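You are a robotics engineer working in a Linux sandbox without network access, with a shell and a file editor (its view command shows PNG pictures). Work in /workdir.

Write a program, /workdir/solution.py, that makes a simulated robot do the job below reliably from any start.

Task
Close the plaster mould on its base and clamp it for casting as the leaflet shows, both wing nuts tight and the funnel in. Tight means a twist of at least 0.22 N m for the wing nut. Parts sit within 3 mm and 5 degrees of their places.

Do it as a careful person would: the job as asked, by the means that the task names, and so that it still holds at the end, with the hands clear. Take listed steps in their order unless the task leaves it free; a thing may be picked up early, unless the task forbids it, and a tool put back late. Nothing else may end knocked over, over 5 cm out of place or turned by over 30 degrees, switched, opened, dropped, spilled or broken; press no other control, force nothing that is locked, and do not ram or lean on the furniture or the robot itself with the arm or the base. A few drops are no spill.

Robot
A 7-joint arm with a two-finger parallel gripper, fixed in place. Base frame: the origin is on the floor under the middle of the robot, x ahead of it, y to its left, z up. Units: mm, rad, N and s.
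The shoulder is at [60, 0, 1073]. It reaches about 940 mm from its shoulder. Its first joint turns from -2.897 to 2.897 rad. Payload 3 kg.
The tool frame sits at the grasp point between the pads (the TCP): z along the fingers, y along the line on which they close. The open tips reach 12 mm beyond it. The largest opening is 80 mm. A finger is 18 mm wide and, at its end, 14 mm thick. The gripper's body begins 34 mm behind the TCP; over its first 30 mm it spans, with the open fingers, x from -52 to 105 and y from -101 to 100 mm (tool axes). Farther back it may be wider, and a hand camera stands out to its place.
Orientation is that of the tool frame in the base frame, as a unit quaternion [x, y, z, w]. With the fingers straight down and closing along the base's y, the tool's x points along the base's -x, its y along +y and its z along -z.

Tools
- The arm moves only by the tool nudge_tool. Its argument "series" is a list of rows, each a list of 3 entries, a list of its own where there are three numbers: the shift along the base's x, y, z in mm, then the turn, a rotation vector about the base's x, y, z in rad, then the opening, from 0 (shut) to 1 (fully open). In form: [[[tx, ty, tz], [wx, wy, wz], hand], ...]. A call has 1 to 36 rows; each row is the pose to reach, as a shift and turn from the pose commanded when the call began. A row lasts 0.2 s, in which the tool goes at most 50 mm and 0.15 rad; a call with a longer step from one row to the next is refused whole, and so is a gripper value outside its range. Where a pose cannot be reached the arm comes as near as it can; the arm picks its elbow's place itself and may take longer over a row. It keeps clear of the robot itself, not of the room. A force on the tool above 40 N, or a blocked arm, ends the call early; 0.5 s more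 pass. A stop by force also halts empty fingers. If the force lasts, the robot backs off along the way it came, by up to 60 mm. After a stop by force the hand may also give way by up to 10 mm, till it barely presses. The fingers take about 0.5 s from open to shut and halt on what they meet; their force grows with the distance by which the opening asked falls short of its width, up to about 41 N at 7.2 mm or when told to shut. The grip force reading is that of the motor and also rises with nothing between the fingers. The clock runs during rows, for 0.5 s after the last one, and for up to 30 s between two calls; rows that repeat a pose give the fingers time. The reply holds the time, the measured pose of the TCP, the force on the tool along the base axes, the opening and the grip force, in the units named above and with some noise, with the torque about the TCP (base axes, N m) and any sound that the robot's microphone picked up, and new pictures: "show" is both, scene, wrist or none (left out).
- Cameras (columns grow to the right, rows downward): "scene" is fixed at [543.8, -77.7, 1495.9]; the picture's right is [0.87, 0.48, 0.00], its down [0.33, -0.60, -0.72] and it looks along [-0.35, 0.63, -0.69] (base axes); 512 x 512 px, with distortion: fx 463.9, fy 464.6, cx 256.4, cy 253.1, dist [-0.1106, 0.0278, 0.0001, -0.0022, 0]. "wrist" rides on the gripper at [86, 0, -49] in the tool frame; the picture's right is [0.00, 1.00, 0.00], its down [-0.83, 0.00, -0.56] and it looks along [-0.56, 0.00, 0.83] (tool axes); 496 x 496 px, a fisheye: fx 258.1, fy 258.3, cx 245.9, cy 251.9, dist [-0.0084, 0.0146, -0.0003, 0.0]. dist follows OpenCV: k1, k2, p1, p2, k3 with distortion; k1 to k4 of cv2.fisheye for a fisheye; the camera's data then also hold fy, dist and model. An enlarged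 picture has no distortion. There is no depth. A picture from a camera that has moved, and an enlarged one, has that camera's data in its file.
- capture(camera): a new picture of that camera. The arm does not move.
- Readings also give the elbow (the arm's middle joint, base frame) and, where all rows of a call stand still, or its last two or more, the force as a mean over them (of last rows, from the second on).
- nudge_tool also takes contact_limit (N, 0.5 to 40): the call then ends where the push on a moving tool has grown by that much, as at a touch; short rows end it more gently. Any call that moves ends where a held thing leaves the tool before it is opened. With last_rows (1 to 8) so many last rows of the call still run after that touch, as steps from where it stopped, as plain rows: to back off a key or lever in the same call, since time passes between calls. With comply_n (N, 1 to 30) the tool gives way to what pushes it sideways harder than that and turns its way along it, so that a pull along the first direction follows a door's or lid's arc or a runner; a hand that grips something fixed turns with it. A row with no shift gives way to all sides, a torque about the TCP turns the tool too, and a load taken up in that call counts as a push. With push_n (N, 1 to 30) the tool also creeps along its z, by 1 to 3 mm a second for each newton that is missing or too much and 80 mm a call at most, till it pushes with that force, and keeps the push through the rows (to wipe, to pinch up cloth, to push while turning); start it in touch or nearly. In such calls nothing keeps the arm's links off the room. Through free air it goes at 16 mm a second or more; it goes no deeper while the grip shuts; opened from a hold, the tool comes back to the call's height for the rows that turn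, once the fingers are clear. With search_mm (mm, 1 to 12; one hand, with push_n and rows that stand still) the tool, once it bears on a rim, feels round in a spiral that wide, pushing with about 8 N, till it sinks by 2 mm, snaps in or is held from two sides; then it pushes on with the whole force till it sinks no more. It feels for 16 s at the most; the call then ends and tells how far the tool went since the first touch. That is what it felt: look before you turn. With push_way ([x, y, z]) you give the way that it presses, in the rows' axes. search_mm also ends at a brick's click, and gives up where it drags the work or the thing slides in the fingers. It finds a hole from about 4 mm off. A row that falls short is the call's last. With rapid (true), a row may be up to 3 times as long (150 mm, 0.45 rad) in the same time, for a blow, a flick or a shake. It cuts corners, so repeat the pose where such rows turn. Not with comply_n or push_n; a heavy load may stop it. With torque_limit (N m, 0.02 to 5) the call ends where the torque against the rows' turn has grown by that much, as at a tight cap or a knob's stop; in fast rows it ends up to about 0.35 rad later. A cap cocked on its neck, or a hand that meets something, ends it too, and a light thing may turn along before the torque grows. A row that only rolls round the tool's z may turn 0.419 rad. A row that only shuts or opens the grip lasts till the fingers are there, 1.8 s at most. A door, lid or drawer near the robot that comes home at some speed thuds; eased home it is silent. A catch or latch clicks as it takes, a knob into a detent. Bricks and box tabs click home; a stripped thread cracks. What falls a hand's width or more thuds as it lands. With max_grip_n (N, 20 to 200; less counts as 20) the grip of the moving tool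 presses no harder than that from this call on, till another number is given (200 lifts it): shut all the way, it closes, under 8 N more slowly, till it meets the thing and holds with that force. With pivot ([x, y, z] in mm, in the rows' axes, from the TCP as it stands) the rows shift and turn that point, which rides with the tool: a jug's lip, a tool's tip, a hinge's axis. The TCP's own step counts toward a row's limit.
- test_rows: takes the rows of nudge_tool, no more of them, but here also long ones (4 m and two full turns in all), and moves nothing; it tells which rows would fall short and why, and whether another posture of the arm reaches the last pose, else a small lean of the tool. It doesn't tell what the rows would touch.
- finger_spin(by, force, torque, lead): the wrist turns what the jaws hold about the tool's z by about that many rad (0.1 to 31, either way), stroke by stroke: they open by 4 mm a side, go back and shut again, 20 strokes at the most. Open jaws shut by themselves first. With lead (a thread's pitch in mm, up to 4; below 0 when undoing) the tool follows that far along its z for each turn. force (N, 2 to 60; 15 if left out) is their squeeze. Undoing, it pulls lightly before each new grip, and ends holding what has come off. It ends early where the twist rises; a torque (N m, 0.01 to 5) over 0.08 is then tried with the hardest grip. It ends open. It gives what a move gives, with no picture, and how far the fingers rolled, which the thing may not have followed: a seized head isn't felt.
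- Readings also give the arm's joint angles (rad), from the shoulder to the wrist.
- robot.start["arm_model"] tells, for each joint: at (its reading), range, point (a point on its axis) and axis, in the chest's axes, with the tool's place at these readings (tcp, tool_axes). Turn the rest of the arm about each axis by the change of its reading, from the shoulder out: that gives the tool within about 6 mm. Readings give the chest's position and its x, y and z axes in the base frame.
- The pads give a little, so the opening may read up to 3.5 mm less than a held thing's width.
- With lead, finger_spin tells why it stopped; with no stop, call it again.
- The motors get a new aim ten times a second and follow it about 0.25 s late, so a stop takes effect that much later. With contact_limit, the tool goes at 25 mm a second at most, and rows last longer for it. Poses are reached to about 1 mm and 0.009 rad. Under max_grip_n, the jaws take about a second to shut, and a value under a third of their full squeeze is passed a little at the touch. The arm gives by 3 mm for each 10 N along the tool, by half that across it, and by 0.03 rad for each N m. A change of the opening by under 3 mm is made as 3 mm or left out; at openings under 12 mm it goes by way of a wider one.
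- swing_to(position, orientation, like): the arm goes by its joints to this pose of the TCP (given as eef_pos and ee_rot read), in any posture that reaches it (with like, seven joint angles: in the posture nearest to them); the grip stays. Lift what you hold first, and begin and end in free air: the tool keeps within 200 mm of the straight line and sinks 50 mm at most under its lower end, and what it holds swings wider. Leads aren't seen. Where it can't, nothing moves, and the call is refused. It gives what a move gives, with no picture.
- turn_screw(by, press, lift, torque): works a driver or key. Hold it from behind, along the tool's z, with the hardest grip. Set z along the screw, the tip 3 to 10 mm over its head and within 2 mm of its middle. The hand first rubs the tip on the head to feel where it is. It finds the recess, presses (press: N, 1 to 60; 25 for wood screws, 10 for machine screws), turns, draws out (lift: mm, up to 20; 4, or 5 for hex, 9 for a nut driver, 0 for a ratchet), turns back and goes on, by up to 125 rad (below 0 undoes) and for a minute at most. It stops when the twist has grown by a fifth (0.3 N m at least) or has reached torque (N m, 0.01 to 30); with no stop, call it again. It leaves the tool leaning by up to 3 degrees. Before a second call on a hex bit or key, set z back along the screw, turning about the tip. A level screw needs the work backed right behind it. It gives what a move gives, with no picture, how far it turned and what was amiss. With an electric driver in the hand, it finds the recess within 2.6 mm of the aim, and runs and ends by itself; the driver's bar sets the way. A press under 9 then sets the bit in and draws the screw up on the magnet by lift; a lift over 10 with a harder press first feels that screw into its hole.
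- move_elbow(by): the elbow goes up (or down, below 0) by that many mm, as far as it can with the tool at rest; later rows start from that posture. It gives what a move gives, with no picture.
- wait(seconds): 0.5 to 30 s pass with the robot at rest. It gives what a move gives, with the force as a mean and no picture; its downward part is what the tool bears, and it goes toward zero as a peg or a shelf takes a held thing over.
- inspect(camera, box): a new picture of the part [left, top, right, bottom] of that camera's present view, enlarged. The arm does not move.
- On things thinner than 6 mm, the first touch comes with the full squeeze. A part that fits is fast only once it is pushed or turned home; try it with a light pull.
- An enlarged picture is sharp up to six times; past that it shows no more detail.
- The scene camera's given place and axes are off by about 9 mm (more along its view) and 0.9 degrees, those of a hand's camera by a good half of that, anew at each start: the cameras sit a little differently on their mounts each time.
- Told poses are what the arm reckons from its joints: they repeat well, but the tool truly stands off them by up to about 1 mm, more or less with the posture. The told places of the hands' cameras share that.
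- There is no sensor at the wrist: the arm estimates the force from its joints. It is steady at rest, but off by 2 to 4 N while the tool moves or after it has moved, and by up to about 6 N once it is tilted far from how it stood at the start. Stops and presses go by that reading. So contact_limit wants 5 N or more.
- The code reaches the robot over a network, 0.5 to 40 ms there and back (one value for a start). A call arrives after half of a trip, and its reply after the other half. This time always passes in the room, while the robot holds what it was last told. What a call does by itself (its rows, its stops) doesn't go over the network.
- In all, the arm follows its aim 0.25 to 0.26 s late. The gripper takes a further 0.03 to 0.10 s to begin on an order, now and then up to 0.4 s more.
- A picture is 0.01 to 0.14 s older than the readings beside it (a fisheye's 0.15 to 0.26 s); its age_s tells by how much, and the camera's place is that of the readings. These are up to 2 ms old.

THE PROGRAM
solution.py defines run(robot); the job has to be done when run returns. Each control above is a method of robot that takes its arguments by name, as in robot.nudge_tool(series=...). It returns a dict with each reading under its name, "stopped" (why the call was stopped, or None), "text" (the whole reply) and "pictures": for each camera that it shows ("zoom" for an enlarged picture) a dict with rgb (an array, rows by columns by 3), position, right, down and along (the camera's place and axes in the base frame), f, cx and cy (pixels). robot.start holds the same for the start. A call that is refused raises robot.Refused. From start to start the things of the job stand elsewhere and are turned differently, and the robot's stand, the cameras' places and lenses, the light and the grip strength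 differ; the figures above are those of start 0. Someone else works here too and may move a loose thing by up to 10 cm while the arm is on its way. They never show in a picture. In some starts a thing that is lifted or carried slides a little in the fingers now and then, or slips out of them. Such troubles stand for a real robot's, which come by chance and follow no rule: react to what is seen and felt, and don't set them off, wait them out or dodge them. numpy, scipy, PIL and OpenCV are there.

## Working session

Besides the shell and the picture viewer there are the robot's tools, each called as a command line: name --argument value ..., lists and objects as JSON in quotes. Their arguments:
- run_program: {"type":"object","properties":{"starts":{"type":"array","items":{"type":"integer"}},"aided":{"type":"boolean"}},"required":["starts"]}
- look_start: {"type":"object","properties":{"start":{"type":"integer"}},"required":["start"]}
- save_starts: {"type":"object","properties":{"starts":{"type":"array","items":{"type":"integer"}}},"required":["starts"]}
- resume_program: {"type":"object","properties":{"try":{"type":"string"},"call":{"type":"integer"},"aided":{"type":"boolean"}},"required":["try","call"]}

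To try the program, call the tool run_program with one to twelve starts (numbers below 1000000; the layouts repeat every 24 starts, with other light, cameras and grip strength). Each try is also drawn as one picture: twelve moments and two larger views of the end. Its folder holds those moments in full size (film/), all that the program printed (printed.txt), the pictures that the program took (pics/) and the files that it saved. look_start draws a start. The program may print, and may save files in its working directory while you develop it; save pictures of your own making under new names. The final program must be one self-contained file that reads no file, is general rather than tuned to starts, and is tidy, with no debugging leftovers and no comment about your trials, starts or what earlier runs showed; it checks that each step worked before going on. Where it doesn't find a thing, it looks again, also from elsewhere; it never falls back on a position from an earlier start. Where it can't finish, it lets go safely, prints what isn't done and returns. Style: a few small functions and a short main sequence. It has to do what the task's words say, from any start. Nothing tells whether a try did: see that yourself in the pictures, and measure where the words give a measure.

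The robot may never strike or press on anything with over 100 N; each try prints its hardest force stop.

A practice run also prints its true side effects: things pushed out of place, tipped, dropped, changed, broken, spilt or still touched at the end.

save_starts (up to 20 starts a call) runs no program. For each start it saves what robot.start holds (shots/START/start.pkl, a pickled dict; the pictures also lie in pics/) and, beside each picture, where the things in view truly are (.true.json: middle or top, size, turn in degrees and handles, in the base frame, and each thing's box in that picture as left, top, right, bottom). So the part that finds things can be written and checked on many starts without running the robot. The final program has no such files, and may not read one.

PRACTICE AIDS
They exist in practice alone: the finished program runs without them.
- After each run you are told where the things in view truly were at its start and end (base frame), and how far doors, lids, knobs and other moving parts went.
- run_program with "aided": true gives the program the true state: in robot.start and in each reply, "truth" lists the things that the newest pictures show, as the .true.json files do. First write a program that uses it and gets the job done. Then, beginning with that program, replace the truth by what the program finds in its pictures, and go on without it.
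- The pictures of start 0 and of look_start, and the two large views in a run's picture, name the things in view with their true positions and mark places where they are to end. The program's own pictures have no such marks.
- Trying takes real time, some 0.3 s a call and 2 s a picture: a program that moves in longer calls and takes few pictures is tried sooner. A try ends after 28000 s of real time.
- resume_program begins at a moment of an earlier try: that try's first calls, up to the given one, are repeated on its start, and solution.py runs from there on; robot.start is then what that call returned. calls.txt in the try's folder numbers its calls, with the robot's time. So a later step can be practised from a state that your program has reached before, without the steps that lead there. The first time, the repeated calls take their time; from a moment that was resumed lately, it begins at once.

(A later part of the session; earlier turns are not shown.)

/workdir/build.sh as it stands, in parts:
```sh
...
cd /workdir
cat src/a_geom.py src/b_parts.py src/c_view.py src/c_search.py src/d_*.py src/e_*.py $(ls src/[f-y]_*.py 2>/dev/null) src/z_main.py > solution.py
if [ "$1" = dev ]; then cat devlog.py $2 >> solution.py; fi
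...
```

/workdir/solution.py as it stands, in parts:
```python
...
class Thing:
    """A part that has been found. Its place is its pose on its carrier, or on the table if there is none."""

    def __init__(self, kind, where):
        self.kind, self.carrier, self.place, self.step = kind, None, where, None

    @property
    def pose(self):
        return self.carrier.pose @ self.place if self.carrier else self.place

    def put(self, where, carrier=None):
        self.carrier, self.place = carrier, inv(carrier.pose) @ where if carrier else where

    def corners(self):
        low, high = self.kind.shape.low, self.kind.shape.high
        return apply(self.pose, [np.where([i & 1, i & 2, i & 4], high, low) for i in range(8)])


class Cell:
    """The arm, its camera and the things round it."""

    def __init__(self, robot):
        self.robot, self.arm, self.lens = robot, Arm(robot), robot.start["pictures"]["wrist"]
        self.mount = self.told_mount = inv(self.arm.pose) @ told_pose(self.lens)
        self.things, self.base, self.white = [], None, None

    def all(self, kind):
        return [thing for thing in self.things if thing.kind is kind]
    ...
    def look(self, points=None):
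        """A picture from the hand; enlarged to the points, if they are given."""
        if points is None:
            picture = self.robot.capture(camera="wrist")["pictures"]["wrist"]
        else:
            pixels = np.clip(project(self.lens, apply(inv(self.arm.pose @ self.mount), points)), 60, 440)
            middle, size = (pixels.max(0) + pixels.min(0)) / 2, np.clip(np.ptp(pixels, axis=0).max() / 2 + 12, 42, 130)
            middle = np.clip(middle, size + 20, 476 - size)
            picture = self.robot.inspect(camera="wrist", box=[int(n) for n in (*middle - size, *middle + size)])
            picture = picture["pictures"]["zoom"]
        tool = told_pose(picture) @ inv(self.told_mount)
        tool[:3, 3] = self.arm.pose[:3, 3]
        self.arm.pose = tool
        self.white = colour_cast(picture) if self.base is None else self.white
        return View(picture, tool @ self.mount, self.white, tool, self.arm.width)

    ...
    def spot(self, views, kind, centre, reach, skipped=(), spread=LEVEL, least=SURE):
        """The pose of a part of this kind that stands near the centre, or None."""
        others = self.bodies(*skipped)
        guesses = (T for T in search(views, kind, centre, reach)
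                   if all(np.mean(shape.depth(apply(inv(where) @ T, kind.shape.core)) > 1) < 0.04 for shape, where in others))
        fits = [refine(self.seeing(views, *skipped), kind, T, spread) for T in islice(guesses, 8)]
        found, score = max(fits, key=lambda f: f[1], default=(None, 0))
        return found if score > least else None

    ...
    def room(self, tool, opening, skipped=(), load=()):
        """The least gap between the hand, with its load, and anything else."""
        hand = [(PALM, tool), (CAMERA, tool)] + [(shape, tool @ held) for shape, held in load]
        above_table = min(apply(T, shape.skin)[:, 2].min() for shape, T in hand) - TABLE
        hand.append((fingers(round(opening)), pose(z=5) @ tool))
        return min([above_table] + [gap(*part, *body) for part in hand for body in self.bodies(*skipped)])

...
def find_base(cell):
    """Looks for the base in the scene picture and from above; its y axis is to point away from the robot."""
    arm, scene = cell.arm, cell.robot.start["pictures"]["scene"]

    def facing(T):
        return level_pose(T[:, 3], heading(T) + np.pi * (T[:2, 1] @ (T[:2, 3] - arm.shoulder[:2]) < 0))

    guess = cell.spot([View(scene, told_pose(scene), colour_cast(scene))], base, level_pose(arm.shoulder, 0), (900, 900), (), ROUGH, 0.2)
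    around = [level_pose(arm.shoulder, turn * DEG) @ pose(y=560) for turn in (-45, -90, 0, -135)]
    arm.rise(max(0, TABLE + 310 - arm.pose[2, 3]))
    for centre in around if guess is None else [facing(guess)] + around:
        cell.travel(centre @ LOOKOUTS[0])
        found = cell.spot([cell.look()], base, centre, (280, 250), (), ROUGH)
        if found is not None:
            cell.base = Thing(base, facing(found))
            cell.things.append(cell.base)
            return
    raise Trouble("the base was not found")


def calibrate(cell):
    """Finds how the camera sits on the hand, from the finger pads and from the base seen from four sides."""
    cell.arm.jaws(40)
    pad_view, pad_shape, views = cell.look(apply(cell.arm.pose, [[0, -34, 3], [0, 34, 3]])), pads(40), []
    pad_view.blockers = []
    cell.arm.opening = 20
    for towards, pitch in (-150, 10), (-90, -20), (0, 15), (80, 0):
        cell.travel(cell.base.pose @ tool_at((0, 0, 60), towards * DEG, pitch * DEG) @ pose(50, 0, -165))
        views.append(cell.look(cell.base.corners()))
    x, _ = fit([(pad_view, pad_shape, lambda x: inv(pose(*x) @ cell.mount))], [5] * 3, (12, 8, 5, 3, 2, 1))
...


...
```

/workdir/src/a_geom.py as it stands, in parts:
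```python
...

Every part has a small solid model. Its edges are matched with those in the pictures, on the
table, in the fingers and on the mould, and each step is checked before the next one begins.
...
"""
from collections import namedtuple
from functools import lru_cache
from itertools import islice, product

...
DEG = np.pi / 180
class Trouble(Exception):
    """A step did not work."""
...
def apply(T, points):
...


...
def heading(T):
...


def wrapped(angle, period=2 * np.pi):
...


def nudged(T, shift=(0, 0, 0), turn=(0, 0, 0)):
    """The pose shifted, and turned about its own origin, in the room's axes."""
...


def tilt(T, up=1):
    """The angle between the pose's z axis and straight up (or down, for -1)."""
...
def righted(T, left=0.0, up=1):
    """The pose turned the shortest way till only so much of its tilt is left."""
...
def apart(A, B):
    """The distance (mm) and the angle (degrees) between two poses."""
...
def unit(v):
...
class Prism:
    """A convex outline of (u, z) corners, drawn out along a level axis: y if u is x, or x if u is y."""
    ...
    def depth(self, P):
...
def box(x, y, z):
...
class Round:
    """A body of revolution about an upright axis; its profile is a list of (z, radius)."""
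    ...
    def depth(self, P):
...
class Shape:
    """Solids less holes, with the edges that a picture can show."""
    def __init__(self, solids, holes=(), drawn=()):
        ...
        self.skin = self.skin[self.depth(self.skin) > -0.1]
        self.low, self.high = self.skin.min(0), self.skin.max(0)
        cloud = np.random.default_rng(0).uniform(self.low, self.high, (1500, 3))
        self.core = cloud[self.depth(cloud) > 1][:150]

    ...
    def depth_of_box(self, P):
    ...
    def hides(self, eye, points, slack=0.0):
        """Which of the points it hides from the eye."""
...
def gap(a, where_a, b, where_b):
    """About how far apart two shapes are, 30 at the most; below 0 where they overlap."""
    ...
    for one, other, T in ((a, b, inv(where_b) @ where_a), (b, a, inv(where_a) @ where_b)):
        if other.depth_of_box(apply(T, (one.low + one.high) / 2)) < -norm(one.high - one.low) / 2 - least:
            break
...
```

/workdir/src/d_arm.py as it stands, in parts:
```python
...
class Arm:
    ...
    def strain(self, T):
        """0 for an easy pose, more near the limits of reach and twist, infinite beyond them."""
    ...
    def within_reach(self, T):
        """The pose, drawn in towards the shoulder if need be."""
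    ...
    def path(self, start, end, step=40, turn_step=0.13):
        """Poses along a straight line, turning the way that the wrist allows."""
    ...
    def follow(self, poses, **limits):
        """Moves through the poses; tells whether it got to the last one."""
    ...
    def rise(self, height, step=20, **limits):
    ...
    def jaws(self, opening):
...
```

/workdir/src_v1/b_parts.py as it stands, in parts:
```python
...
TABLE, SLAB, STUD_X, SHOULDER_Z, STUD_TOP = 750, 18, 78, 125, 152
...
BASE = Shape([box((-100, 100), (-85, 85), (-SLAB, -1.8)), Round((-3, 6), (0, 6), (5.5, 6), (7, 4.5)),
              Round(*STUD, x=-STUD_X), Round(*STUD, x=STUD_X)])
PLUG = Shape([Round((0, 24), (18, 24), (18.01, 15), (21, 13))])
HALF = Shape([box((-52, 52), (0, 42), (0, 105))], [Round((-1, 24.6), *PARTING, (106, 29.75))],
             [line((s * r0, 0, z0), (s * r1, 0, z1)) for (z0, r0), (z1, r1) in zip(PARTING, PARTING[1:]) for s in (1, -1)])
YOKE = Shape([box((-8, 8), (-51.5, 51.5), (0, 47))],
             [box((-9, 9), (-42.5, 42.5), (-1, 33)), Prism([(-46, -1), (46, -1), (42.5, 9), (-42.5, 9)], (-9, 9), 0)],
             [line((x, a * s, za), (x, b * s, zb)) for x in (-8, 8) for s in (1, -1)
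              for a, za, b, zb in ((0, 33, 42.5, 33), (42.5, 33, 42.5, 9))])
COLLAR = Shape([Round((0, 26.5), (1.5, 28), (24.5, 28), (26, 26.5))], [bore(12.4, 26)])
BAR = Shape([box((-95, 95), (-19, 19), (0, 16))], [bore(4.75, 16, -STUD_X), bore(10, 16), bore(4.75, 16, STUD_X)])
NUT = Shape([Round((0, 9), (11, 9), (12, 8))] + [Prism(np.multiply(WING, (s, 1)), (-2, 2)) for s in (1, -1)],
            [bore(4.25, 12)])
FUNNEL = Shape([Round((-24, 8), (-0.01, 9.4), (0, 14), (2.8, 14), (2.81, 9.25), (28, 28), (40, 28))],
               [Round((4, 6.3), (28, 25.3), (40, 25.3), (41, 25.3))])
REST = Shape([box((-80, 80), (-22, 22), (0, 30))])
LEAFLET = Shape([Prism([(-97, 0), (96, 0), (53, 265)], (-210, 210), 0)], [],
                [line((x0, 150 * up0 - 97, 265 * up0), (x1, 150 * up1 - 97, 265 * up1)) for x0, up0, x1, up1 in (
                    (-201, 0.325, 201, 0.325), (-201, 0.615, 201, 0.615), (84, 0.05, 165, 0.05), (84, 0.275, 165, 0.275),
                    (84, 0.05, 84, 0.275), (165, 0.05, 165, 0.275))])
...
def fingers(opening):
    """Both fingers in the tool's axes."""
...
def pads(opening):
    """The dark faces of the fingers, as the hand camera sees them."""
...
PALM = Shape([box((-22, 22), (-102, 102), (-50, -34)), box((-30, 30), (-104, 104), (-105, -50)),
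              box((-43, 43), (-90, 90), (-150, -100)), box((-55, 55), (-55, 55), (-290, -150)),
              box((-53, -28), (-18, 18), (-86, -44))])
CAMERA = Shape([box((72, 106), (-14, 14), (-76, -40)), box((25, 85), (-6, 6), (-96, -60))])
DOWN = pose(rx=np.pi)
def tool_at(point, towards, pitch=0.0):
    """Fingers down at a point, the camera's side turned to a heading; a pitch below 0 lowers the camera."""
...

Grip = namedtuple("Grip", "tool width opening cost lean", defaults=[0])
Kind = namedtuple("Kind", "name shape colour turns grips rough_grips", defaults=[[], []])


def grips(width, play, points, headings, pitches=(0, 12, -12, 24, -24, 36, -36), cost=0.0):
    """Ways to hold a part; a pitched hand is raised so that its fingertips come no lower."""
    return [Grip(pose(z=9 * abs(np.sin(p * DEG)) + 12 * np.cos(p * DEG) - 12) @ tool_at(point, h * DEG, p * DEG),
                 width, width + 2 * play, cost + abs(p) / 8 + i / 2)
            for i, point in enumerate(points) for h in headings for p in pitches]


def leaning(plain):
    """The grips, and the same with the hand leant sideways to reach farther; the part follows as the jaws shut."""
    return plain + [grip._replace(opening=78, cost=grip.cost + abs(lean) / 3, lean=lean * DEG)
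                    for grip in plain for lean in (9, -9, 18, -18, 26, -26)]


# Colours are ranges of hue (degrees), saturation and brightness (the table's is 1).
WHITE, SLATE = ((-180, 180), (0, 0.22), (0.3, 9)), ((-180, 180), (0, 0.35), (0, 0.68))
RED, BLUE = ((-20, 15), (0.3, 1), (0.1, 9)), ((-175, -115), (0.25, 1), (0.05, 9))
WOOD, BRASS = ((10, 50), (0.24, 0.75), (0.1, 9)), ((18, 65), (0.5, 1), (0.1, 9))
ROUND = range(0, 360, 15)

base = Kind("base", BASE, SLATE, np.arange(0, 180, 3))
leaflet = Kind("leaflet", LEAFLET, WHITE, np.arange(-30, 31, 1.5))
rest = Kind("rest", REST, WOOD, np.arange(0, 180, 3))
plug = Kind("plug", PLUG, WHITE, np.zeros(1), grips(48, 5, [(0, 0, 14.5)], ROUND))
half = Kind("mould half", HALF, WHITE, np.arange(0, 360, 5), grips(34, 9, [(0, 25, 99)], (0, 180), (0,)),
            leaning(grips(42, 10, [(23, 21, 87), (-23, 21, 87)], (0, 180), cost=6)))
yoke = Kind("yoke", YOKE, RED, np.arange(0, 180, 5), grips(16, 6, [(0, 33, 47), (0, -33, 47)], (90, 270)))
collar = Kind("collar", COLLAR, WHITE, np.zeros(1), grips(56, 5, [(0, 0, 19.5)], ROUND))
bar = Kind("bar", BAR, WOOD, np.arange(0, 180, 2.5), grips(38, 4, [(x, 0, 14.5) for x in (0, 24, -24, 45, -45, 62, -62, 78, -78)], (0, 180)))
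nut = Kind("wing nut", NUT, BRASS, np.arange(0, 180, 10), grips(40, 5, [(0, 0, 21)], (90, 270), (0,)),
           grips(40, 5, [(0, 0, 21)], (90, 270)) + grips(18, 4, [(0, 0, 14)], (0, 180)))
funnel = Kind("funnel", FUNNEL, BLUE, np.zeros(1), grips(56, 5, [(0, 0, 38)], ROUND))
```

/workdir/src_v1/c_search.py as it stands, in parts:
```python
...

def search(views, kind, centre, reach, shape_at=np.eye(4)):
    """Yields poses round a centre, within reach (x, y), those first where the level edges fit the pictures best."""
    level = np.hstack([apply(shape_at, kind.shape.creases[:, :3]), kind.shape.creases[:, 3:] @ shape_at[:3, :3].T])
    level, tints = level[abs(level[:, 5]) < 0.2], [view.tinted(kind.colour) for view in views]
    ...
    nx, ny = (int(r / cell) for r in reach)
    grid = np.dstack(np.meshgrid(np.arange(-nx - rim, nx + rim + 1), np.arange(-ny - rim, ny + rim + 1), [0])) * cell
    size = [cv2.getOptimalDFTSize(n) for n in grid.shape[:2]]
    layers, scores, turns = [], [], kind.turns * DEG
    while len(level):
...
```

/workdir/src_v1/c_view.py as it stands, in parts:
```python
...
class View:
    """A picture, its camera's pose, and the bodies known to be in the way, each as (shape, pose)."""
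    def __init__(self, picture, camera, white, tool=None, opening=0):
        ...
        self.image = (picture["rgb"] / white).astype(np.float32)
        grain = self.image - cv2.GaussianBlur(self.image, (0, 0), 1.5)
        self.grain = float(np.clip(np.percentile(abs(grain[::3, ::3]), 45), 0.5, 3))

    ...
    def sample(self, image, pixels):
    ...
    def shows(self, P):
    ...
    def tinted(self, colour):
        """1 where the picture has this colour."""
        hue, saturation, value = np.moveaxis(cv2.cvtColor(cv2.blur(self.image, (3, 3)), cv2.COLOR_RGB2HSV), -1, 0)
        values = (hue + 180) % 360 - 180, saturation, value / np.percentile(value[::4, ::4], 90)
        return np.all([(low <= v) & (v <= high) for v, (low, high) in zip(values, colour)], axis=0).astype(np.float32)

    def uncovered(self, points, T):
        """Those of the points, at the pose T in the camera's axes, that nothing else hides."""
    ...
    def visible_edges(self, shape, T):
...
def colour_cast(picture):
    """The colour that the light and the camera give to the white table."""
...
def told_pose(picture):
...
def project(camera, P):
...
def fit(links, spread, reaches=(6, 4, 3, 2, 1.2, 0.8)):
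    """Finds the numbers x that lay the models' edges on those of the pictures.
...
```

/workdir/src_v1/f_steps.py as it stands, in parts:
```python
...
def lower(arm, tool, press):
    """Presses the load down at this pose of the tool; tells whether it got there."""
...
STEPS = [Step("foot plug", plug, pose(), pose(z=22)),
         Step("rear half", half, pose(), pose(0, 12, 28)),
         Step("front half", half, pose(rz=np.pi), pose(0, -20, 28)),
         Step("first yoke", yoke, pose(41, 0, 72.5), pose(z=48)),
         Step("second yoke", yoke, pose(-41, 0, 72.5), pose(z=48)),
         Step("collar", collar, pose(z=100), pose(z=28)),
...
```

```bash
cd /workdir && python3 - <<'EOF'
p='src/a_geom.py'; s=open(p).read()
s=s.replace('''from collections import namedtuple
''','''from collections import namedtuple
from contextlib import contextmanager
''')
s=s.replace('''        self.low, self.high = self.skin.min(0), self.skin.max(0)
''','''        self.low, self.high = self.skin.min(0), self.skin.max(0)
        self.middle, self.radius = (self.low + self.high) / 2, norm(self.high - self.low) / 2
''')
s=s.replace("other.depth_of_box(apply(T, (one.low + one.high) / 2)) < -norm(one.high - one.low) / 2 - least","other.depth_of_box(apply(T, one.middle)) < -one.radius - least")
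s+='''

def lowest(shape, T):
    return apply(T, shape.skin)[:, 2].min()


def stood(shape, T):
    """The pose, shifted so that the shape's middle is over the origin and its lowest point on z = 0."""
    return pose(*-apply(T, shape.middle)[:2], -lowest(shape, T)) @ T
'''
open(p,'w').write(s)

p='src/b_parts.py'; s=open(p).read()
s=s.replace('''box((-55, 55), (-55, 55), (-290, -150)),
              box((-53, -28), (-18, 18), (-86, -44))])
CAMERA = Shape([box((72, 106), (-14, 14), (-76, -40)), box((25, 85), (-6, 6), (-96, -60))])''','''Round((-280, 49), (-150, 49)),
              box((-52, -28), (-18, 18), (-86, -44))])
CAMERA = Shape([Prism([(72, -50), (93, -44), (106, -62), (106, -76), (72, -76)], (-14, 14)),
                box((25, 85), (-6, 6), (-96, -60))])''')
i=s.index('Grip = namedtuple')
s=s[:i]+'''Grip = namedtuple("Grip", "tool width opening cost lean", defaults=[0])


def grips(width, play, points, headings, pitches=(0, 12, -12, 24, -24, 36, -36), cost=0.0):
    """Ways to hold an upright part; a pitched hand is raised so that its fingertips come no lower."""
    return [Grip(pose(z=9 * abs(np.sin(p * DEG)) + 12 * np.cos(p * DEG) - 12) @ tool_at(point, h * DEG, p * DEG),
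                 width, width + 2 * play, cost + abs(p) / 8 + i / 2)
            for i, point in enumerate(points) for h in headings for p in pitches]


def leaning(plain, leans, play):
    """The grips with the hand leant sideways, to reach farther; the part follows as the jaws shut."""
    return [grip._replace(opening=min(78, grip.width + 2 * play), cost=grip.cost + lean / 3, lean=side * lean * DEG)
            for grip in plain for lean in leans for side in (1, -1)]


def pinches(kind, where):
    """Ways to hold a part that lies askew: across each of its waists that is about level, at any pitch."""
    found, floor = [], lowest(kind.shape, where)
    for point, axis, width in kind.waists:
        across, opening = where[:3, :3] @ axis, width + 14
        slope = np.arcsin(np.clip(across[2], -1, 1))
        for side, lean, pitch in product((1, -1), {0, slope} if abs(slope) < 0.5 else (), range(-35, 56, 10)):
            tool = tool_at(apply(where, point), np.arctan2(across[1], across[0]) + side * np.pi / 2, pitch * DEG)
            tool = nudged(tool, turn=lean * unit(np.cross(across, [0, 0, 1])))
            lift = max(0, floor + 1.2 - lowest(fingers(opening), tool))
            tool = inv(where) @ pose(z=lift) @ tool
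            hand = [(PALM, tool), (CAMERA, tool)] + [(fingers(opening), tool @ pose(z=-back)) for back in (0, 12)]
            if lift < 9 and all(gap(*part, kind.shape, np.eye(4)) > 1 for part in hand):
                found.append(Grip(tool, width, opening, abs(pitch) / 25 + lift / 6 + 4 * abs(slope) + 4 * abs(slope - lean)))
    return found


def diameters(z, width):
    return [((0, 0, z), (np.cos(a * DEG), np.sin(a * DEG), 0), width) for a in range(0, 180, 15)]


# Colours are ranges of hue (degrees), saturation and brightness (the table's is 1).
WHITE, SLATE = ((-180, 180), (0, 0.22), (0.3, 9)), ((-180, 180), (0, 0.35), (0, 0.68))
RED, BLUE = ((-20, 15), (0.3, 1), (0.1, 9)), ((-175, -115), (0.25, 1), (0.05, 9))
WOOD, BRASS = ((10, 50), (0.24, 0.75), (0.1, 9)), ((18, 65), (0.5, 1), (0.1, 9))
ROUND, X, Y, Z = range(0, 360, 15), *np.eye(3)

# turns: the headings to search; grips: those that can set the part in its place; rough_grips: those that only fetch it;
# waists: (point, axis, width) to pinch it by when it has fallen; rocks: the tilt from which it still settles upright.
Kind = namedtuple("Kind", "name shape colour turns grips rough_grips waists rocks", defaults=[[], [], [], 0])
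base = Kind("base", BASE, SLATE, range(0, 180, 3))
leaflet = Kind("leaflet", LEAFLET, WHITE, np.arange(-30, 31, 1.5))
rest = Kind("rest", REST, WOOD, range(0, 180, 3))
plug = Kind("plug", PLUG, WHITE, [0], grips(48, 5, [(0, 0, 14.5)], ROUND),
            leaning(grips(48, 5, [(0, 0, 18.5)], ROUND, (0, 24), 4), (9,), 8), diameters(13, 48), 30)
SIDES = grips(42, 10, [(23, 21, 87), (-23, 21, 87)], (0, 180), cost=6)
half = Kind("mould half", HALF, WHITE, range(0, 360, 5), grips(34, 9, [(0, 25, 99)], (0, 180), (0,)),
            SIDES + leaning(SIDES, (9, 18, 26), 18), [((x, 21, 80), Y, 42) for x in (30, -30)], 12)
yoke = Kind("yoke", YOKE, RED, range(0, 180, 5), grips(16, 6, [(0, 33, 47), (0, -33, 47)], (90, 270)),
            leaning(grips(16, 6, [(0, 0, 42)], (90, 270), cost=3), (0, 10), 9),
            [((0, y, z), Y, 9) for y in (47, -47) for z in (16, 22)] + [((0, y, 38), X, 16) for y in (0, 42, -42)], 9)
collar = Kind("collar", COLLAR, WHITE, [0], grips(56, 5, [(0, 0, 19.5)], ROUND),
              leaning(grips(56, 5, [(0, 0, 22)], ROUND, (0, 24), 4), (9,), 8), diameters(16, 56), 30)
ALONG = 0, 24, -24, 45, -45, 62, -62, 78, -78
bar = Kind("bar", BAR, WOOD, np.arange(0, 180, 2.5), grips(38, 4, [(x, 0, 14.5) for x in ALONG], (0, 180)), [],
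           [((x, 0, 10), Y, 38) for x in ALONG[::2] + (45, 78)] + [((0, y, 8), Z, 16) for y in (12, -12)], 60)
nut = Kind("wing nut", NUT, BRASS, range(0, 180, 10), grips(40, 5, [(0, 0, 21)], (90, 270), (0,)),
           grips(40, 5, [(0, 0, 21)], (90, 270)) + grips(18, 4, [(0, 0, 14)], (0, 180, 25, -25, 155, 205)),
           [((0, 0, 16), X, 40), ((0, 0, 12), Y, 18)], 16)
funnel = Kind("funnel", FUNNEL, BLUE, [0], grips(56, 5, [(0, 0, 38)], ROUND), [], diameters(34, 56))
'''
open(p,'w').write(s)

p='src/c_search.py'; s=open(p).read()
i=s.index('def search('); j=s.index('    grid = np.dstack')
s=s[:i]+'''def search(views, kind, centre, reach, lying=None):
    """Yields poses round a centre, within reach (x, y), those first where the level edges fit the pictures best."""
    turns, lying = (kind.turns, np.eye(4)) if lying is None else (range(0, 360, 10), stood(kind.shape, lying))
    edges = kind.shape.edges(inv(lying)[:3, 2] * 1e4)
    level = np.hstack([apply(lying, edges[:, :3]), edges[:, 3:] @ lying[:3, :3].T])
    level, tints = level[abs(level[:, 5]) < 0.35], [view.tinted(kind.colour) for view in views]
    cell = np.clip(np.sqrt(2 * kind.shape.radius) / 6, 1.2, 4)
    rim = int(norm(level[:, :2], axis=1).max() / cell) + 2
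    nx, ny = (int(r / cell) for r in reach)
'''+s[j:]
s=s.replace("[], [], kind.turns * DEG","[], [], np.multiply(turns, DEG)").replace("@ shape_at","@ lying")
i=s.index('LEVEL = ')
s=s[:i]+'''def tumble(views, kind, centre, reach, others):
    """Yields poses turned anyhow, those first that lie best within the pictures' patches of the part's colour."""
    rng, tints = np.random.default_rng(0), [cv2.GaussianBlur(view.tinted(kind.colour), (0, 0), 1.2) for view in views]

    def votes(points):
        seen = [apply(inv(view.camera), points) for view in views]
        total = sum(view.shows(P) * view.sample(tint, view.pixels(P)) for view, tint, P in zip(views, tints, seen))
        total *= points[..., 2] > TABLE - 1
        for shape, where in others:
            P = apply(inv(where), points)
            near = (total > 0) & (shape.depth_of_box(P) > 0)
            total[near] *= shape.depth(P[near]) < 1
        return total

    seeds = apply(centre, rng.uniform(-np.array(reach), reach, (600, 600, 3)))
    at = seeds.reshape(-1, 3)[np.argsort(-votes(seeds).ravel() - rng.random(360000))[:500]]
    body = np.vstack([rng.choice(kind.shape.core, 25), rng.choice(kind.shape.skin, 45) * 0.96 + 0.04 * kind.shape.middle])
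    body -= kind.shape.middle
    turns, scores = Rotation.random(len(at), random_state=0).as_matrix(), np.zeros(len(at))
    for size in np.geomspace(1, 0.06, 70):
        new_turns = Rotation.from_rotvec(rng.normal(0, 0.8 * size, at.shape)).as_matrix() @ turns
        new_at = at + rng.normal(0, 0.25 * kind.shape.radius * size, at.shape)
        new_scores = votes(new_at[:, None] + body @ new_turns.transpose(0, 2, 1)).mean(1)
        better = new_scores > scores
        turns[better], at[better], scores[better] = new_turns[better], new_at[better], new_scores[better]
    for i in np.argsort(-scores):
        yield pose(*at[i], *Rotation.from_matrix(turns[i]).as_rotvec()) @ pose(*-kind.shape.middle)


LEVEL = 4, 4, 0.01, 1e-4, 1e-4, 0.08


def refine(views, kind, guess, spread=LEVEL, reaches=(5, 3, 2, 1.2)):
    """Fits a pose near a guess; returns it with a score, from 0 to 1, for its edges and its colour."""
    x, support = fit([(v, kind.shape, lambda x, v=v: inv(v.camera) @ nudged(guess, x[:3], x[3:])) for v in views],
                     spread, reaches)
    found, tints, seen = nudged(guess, x[:3], x[3:]), [0.7] * 5, 0
    for view in views:
        T = inv(view.camera) @ found
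        core = view.uncovered(kind.shape.core, T)
        seen += len(view.visible_edges(kind.shape, T))
        if len(core):
            tints.extend(view.sample(view.tinted(kind.colour), view.pixels(apply(T, core))[None])[0])
    return found, support * min(1, 1.4 * np.mean(tints)) * min(1, 6 * seen / len(kind.shape.creases))
'''
open(p,'w').write(s)

p='src/c_view.py'; s=open(p).read()
s=s.replace('''        hue, saturation, value = np.moveaxis(cv2.cvtColor(cv2.blur(self.image, (3, 3)), cv2.COLOR_RGB2HSV), -1, 0)
        values = (hue + 180) % 360 - 180, saturation, value / np.percentile(value[::4, ::4], 90)
        return np.all([(low <= v) & (v <= high) for v, (low, high) in zip(values, colour)], axis=0).astype(np.float32)''','''        return np.all([(low <= v) & (v <= high) for v, (low, high) in zip(self.hsv, colour)], axis=0).astype(np.float32)''')
s=s.replace('''        grain = self.image -''','''        hue, saturation, value = np.moveaxis(cv2.cvtColor(cv2.blur(self.image, (3, 3)), cv2.COLOR_RGB2HSV), -1, 0)
        self.hsv = wrapped(hue, 360), saturation, value / np.percentile(value[::4, ::4], 90)
        grain = self.image -''')
open(p,'w').write(s)
EOF
cat > src/e_cell.py <<'EOF'


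# ---------------------------------------------------------------- what is where

SURE, CERTAIN = 0.45, 0.62
CLOSE = 3, 3, 1, 0.003, 0.003, 0.06
ROUGH = 8, 8, 8, 0.01, 0.01, 0.08
LOOSE = 4, 4, 4, 0.15, 0.15, 0.15


class Thing:
    """A part that has been found. Its place is its pose on its carrier, or on the table if there is none."""

    def __init__(self, kind, where):
        self.kind, self.carrier, self.place, self.step = kind, None, where, None

    @property
    def pose(self):
        return self.carrier.pose @ self.place if self.carrier else self.place

    @property
    def middle(self):
        return apply(self.pose, self.kind.shape.middle)

    @property
    def upright(self):
        return tilt(self.pose) < 6 * DEG

    def put(self, where, carrier=None):
        self.carrier, self.place = carrier, inv(carrier.pose) @ where if carrier else where

    @contextmanager
    def supposed_at(self, where):
        before = self.carrier, self.place
        self.put(where)
        yield
        self.carrier, self.place = before

    def corners(self, margin=0):
        low, high = self.kind.shape.low - margin, self.kind.shape.high + margin
        return apply(self.pose, [np.where([i & 1, i & 2, i & 4], high, low) for i in range(8)])


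class Cell:
    """The arm, its camera and the things round it."""

    def __init__(self, robot):
        self.robot, self.arm, self.lens = robot, Arm(robot), robot.start["pictures"]["wrist"]
        self.mount = self.told_mount = inv(self.arm.pose) @ told_pose(self.lens)
        self.things, self.base, self.white, self.last_seen = [], None, None, None

    def all(self, kind):
        return [thing for thing in self.things if thing.kind is kind]

    def loose(self):
        return [thing for thing in self.things if thing.kind.grips and not thing.step]

    def held(self):
        return [thing for thing in self.things if thing.carrier is self.arm]

    def bodies(self, *skipped):
        return [(thing.kind.shape, thing.pose) for thing in self.things if thing not in skipped]

    def lose(self, thing):
        """Forgets where the thing is, so that it will be looked for."""
        self.last_seen = thing.middle
        self.things.remove(thing)

    def look(self, points=None):
        """A picture from the hand; enlarged to the points, if they are given."""
        if points is None:
            picture = self.robot.capture(camera="wrist")["pictures"]["wrist"]
        else:
            pixels = np.clip(project(self.lens, apply(inv(self.arm.pose @ self.mount), points)), 60, 440)
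            middle, size = (pixels.max(0) + pixels.min(0)) / 2, np.clip(np.ptp(pixels, axis=0).max() / 2 + 12, 42, 130)
            middle = np.clip(middle, size + 20, 476 - size)
            picture = self.robot.inspect(camera="wrist", box=[int(n) for n in (*middle - size, *middle + size)])
            picture = picture["pictures"]["zoom"]
        tool = told_pose(picture) @ inv(self.told_mount)
        tool[:3, 3] = self.arm.pose[:3, 3]
        self.arm.pose = tool
        self.white = colour_cast(picture) if self.base is None else self.white
        return View(picture, tool @ self.mount, self.white, tool, self.arm.width)

    def seeing(self, views, *skipped):
        for view in views:
            view.blockers = view.hand + self.bodies(*skipped)
        return views

    def best_fit(self, views, kind, guesses, spread=LEVEL, skipped=(), count=8):
        """The best pose, with its score, that the first guesses lead to; none may lie inside another thing."""
        core = kind.shape.core[kind.shape.core[:, 2] > 0] if kind is funnel else kind.shape.core

        def free(T):
            return all(np.mean(shape.depth(apply(inv(where) @ T, core)) > 1.5) < 0.04 for shape, where in self.bodies(*skipped))

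        fits = [refine(self.seeing(views, *skipped), kind, T, spread) for T in islice(filter(free, guesses), count)]
        return max((f for f in fits if free(f[0])), key=lambda f: f[1], default=(None, 0))

    def spot(self, views, kind, centre, reach, spread=LEVEL, skipped=(), least=SURE):
        """The pose of a part of this kind that stands near the centre, or None."""
        found, score = self.best_fit(views, kind, search(views, kind, centre, reach), spread, skipped)
        return found if score > least else None

    def measure(self, views, thing, spread=CLOSE):
        """Corrects the pose of an upright thing that has hardly moved; tells whether the pictures bear it out."""
        found, score = refine(self.seeing(views, thing), thing.kind, righted(thing.pose), spread, (7, 5, 3, 2, 1.2, 0.8))
        if score > SURE:
            thing.put(found, thing.carrier)
        return score > SURE

    def room(self, tool, opening, skipped=(), load=()):
        """The least gap between the hand, with its load, and anything else."""
        hand = [(PALM, tool), (CAMERA, tool)] + [(shape, tool @ held) for shape, held in load]
        above_table = min(lowest(*part) for part in hand) - TABLE
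        hand.append((fingers(round(opening)), pose(z=5) @ tool))
        return min([above_table] + [gap(*part, *body) for part in hand for body in self.bodies(*skipped)])

    def travel(self, target):
        """Goes across to the target with the hand not far from upright, rising as far as it takes to leave room."""
        arm, held = self.arm, self.held()
        load, opening = [(thing.kind.shape, thing.place) for thing in held], max(arm.width, arm.opening)
        height, step = (arm.aim[2, 3], 30) if held else (max(arm.aim[2, 3], target[2, 3]), 40)
        stations, poses = [arm.aim, righted(arm.aim, 25 * DEG, -1), righted(target, 25 * DEG, -1), target], [arm.aim]
        if apart(arm.aim, target)[1] < 20:
            stations = [arm.aim, target]

        def lifted(T):
            return arm.within_reach(pose(z=height - T[2, 3]) @ T)

        for T in (T for leg in zip(stations, stations[1:]) for T in arm.path(*leg, step - 8)):
            while height < TABLE + 380 and self.room(lifted(T), opening, held, load) < 12:
                height += 15
            for corner in lifted(poses[-1]), lifted(T):
                if max(apart(poses[-1], corner)) > 0.01:
                    poses += arm.path(poses[-1], corner, step, 0.14)
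        if not arm.follow(poses[1:] + arm.path(poses[-1], target, step) + [target]):
            raise Trouble(f"the arm did not get through ({arm.stop})")


# ---------------------------------------------------------------- finding things

STOCK = (leaflet, 1), (bar, 1), (rest, 1), (half, 2), (yoke, 2), (collar, 1), (plug, 1), (funnel, 1), (nut, 2)
LOOKOUTS = [tool_at((x, y, z), towards * DEG) for x, y, z, towards in (
    (0, -30, 300, -90), (-250, -40, 280, -90), (250, -40, 280, -90), (-150, 70, 290, 180), (150, 70, 290, 0),
    (-200, 60, 240, -90), (200, 60, 240, -90), (0, 40, 260, 0), (-200, -90, 220, 0), (200, -90, 220, 180))]


def level_pose(point, towards, z=TABLE + SLAB):
    return pose(point[0], point[1], z, rz=towards)


def views_from(cell, lookouts, points=None):
    for lookout in lookouts:
        if cell.arm.strain(lookout) < np.inf:
            cell.travel(lookout)
            yield cell.look(points)


def find_base(cell):
    """Looks for the base in the scene picture and from above; its y axis is to point away from the robot."""
    arm, scene = cell.arm, cell.robot.start["pictures"]["scene"]

    def facing(T):
        return level_pose(T[:, 3], heading(T) + np.pi * (T[:2, 1] @ (T[:2, 3] - arm.shoulder[:2]) < 0))

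    cell.things, cell.base, scene = [], None, View(scene, told_pose(scene), colour_cast(scene))
    guess = cell.spot([scene], base, level_pose(arm.shoulder, 0), (900, 900), ROUGH, least=0.2)
    around = [level_pose(arm.shoulder, turn * DEG) @ pose(y=560) for turn in (-45, -90, 0, -135)]
    arm.rise(max(0, TABLE + 310 - arm.pose[2, 3]))
    for centre in around if guess is None else [facing(guess)] + around:
        cell.travel(centre @ LOOKOUTS[0])
        found = cell.spot([cell.look()], base, centre, (280, 250), ROUGH)
        if found is not None:
            cell.base = Thing(base, facing(found))
            cell.things.append(cell.base)
            return
    raise Trouble("the base was not found")


def calibrate(cell):
    """Finds how the camera sits on the hand, from the finger pads and from the base seen from four sides."""
    cell.arm.jaws(40)
    pad_view, pad_shape = cell.look(apply(cell.arm.pose, [[0, -34, 3], [0, 34, 3]])), pads(40)
    pad_view.blockers, cell.arm.opening = [], 20
    views = list(views_from(cell, [cell.base.pose @ tool_at((0, 0, 60), towards * DEG, pitch * DEG) @ pose(50, 0, -165)
                                   for towards, pitch in ((-150, 10), (-90, -20), (0, 15), (80, 0))], cell.base.corners()))
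    x, _ = fit([(pad_view, pad_shape, lambda x: inv(pose(*x) @ cell.mount))], [5] * 3, (12, 8, 5, 3, 2, 1))
    mount, slab = pose(*x) @ cell.mount, cell.base.pose
    spread = [2, 2, 2, 0.01, 0.01, 0.01, 6, 6, 2, 0.02, 0.01] + [0.4, 0.4, 0.4, 0.001, 0.001, 0.001] * len(views)
    for reaches in (14, 10, 7, 5, 3, 2, 1.2), (2, 1.2, 0.8, 0.6):
        links = [(pad_view, pad_shape, lambda x: inv(mount @ pose(*x[:6])) @ pose(*mount[:3, 3] * x[10]))]
        for i, view in enumerate(views):
            view.camera = view.tool @ mount
            links.append((view, BASE, lambda x, tool=view.tool, i=11 + 6 * i: inv(
                tool @ pose(*x[i:i + 6]) @ mount @ pose(*x[:6])) @ slab @ pose(*x[6:9], rz=x[9])))
        x, support = fit(links, spread, reaches)
        mount, slab = mount @ pose(*x[:6]), slab @ pose(*x[6:9], rz=x[9])
    if support < SURE:
        raise Trouble("the pictures of the base do not agree")
    cell.mount = mount
    cell.base.put(slab)


def survey(cell):
    """Looks from more and more places for the things as they are set out, on the table and on the rest."""
    views, table = [], cell.base.pose @ pose(z=-SLAB)
    for view in views_from(cell, [cell.base.pose @ lookout for lookout in LOOKOUTS]):
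        views.append(view)
        for kind, count in STOCK if len(views) >= 3 else ():
            if kind in (nut, funnel):
                grounds = [(holder.pose @ pose(z=30), (80, 16), LEVEL, [holder]) for holder in cell.all(rest)]
            else:
                grounds = [(table @ pose(y=320), (130, 100), LEVEL, (), 0.35) if kind is leaflet else (table, (420, 260))]
            for ground in grounds * (count - len(cell.all(kind))):
                found = cell.spot(views, kind, *ground)
                if found is not None:
                    cell.things.append(Thing(kind, found))
        if len(cell.things) > sum(count for _, count in STOCK):
            break
    cell.last_seen = table[:3, 3]


def vantages(cell, point, heights):
    """Three poses of the hand from which the camera sees the point from different sides, as freely as may be."""
    arm, ring, options = cell.arm, point + 12 * np.array([X, -X, Y, -Y]), []
    for towards in np.arange(0, 360, 30) * DEG:
        poses = [arm.within_reach(tool_at(point, towards) @ pose(15, 0, -height)) for height in heights]
        for T in [T for T in poses if arm.strain(T) < np.inf and cell.room(T, 60) > 15][:1]:
            eye = (T @ cell.mount)[:3, 3]
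            hidden = [shape.hides(apply(inv(where), eye), apply(inv(where), ring)) for shape, where in cell.bodies()]
            options.append((np.any(hidden, axis=0).mean(), towards, T))
    chosen = []
    for _ in range(3):
        chosen += sorted(options, key=lambda o: o[0] + sum(max(0, np.cos(o[1] - c[1])) for c in chosen))[:1]
    return sorted((T for *_, T in chosen), key=arm.twist)


def fit_anyhow(cell, views, kind, point, reach):
    """The best pose, with its score, for a part near the point that may have come to lie in any way."""
    centres = [level_pose(point, 0, TABLE + z) for z in (0, SLAB, SLAB + 105) if abs(TABLE + z - point[2]) < reach + 60]
    ways = [None] + ([pose(rx=np.pi / 2), pose(rx=np.pi)] if kind.colour is WHITE else [])
    sources = [(search(views, kind, centre, (reach, reach), way), 5) for centre in centres for way in ways]
    sources.append(([cell.base.pose @ step.place for step in STEPS if step.kind is kind], 2))
    if kind.colour is not WHITE:
        sources.append((tumble(views, kind, pose(*point), (reach, reach, min(reach, 100)), cell.bodies()), 30))
    return max((cell.best_fit(views, kind, guesses, LOOSE, count=count) for guesses, count in sources), key=lambda f: f[1])


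def seek(cell, kind):
    """Finds a part that has got away: first round where it was last seen, then on the whole table."""
    near, everywhere = (np.append(point[:2], TABLE + 70) for point in (cell.last_seen, cell.base.middle))
    cell.arm.opening = 70
    for point, reach, lookouts in ((near, 160, vantages(cell, near - [0, 0, 60], (250, 300))),
                                   (everywhere, 420, [cell.base.pose @ lookout for lookout in LOOKOUTS[:7]])):
        found, score = fit_anyhow(cell, list(views_from(cell, lookouts)), kind, point, reach)
        if score > 0.2:
            thing = Thing(kind, found)
            views = list(views_from(cell, vantages(cell, thing.middle, (120, 170, 220, 280)), thing.corners(12)))
            found, score = max(fit_anyhow(cell, views, kind, thing.middle, 15 + kind.shape.radius / 2),
                               cell.best_fit(views, kind, [found], LOOSE), key=lambda f: f[1])
        if score > CERTAIN:
            flipped = kind in (bar, collar) and tilt(found) > np.pi / 2
            cell.things.append(Thing(kind, found @ pose(z=kind.shape.high[2], rx=np.pi) if flipped else found))
            return
    raise Trouble(f"the {kind.name} is not found")
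EOF
```

```text
(no output)
```

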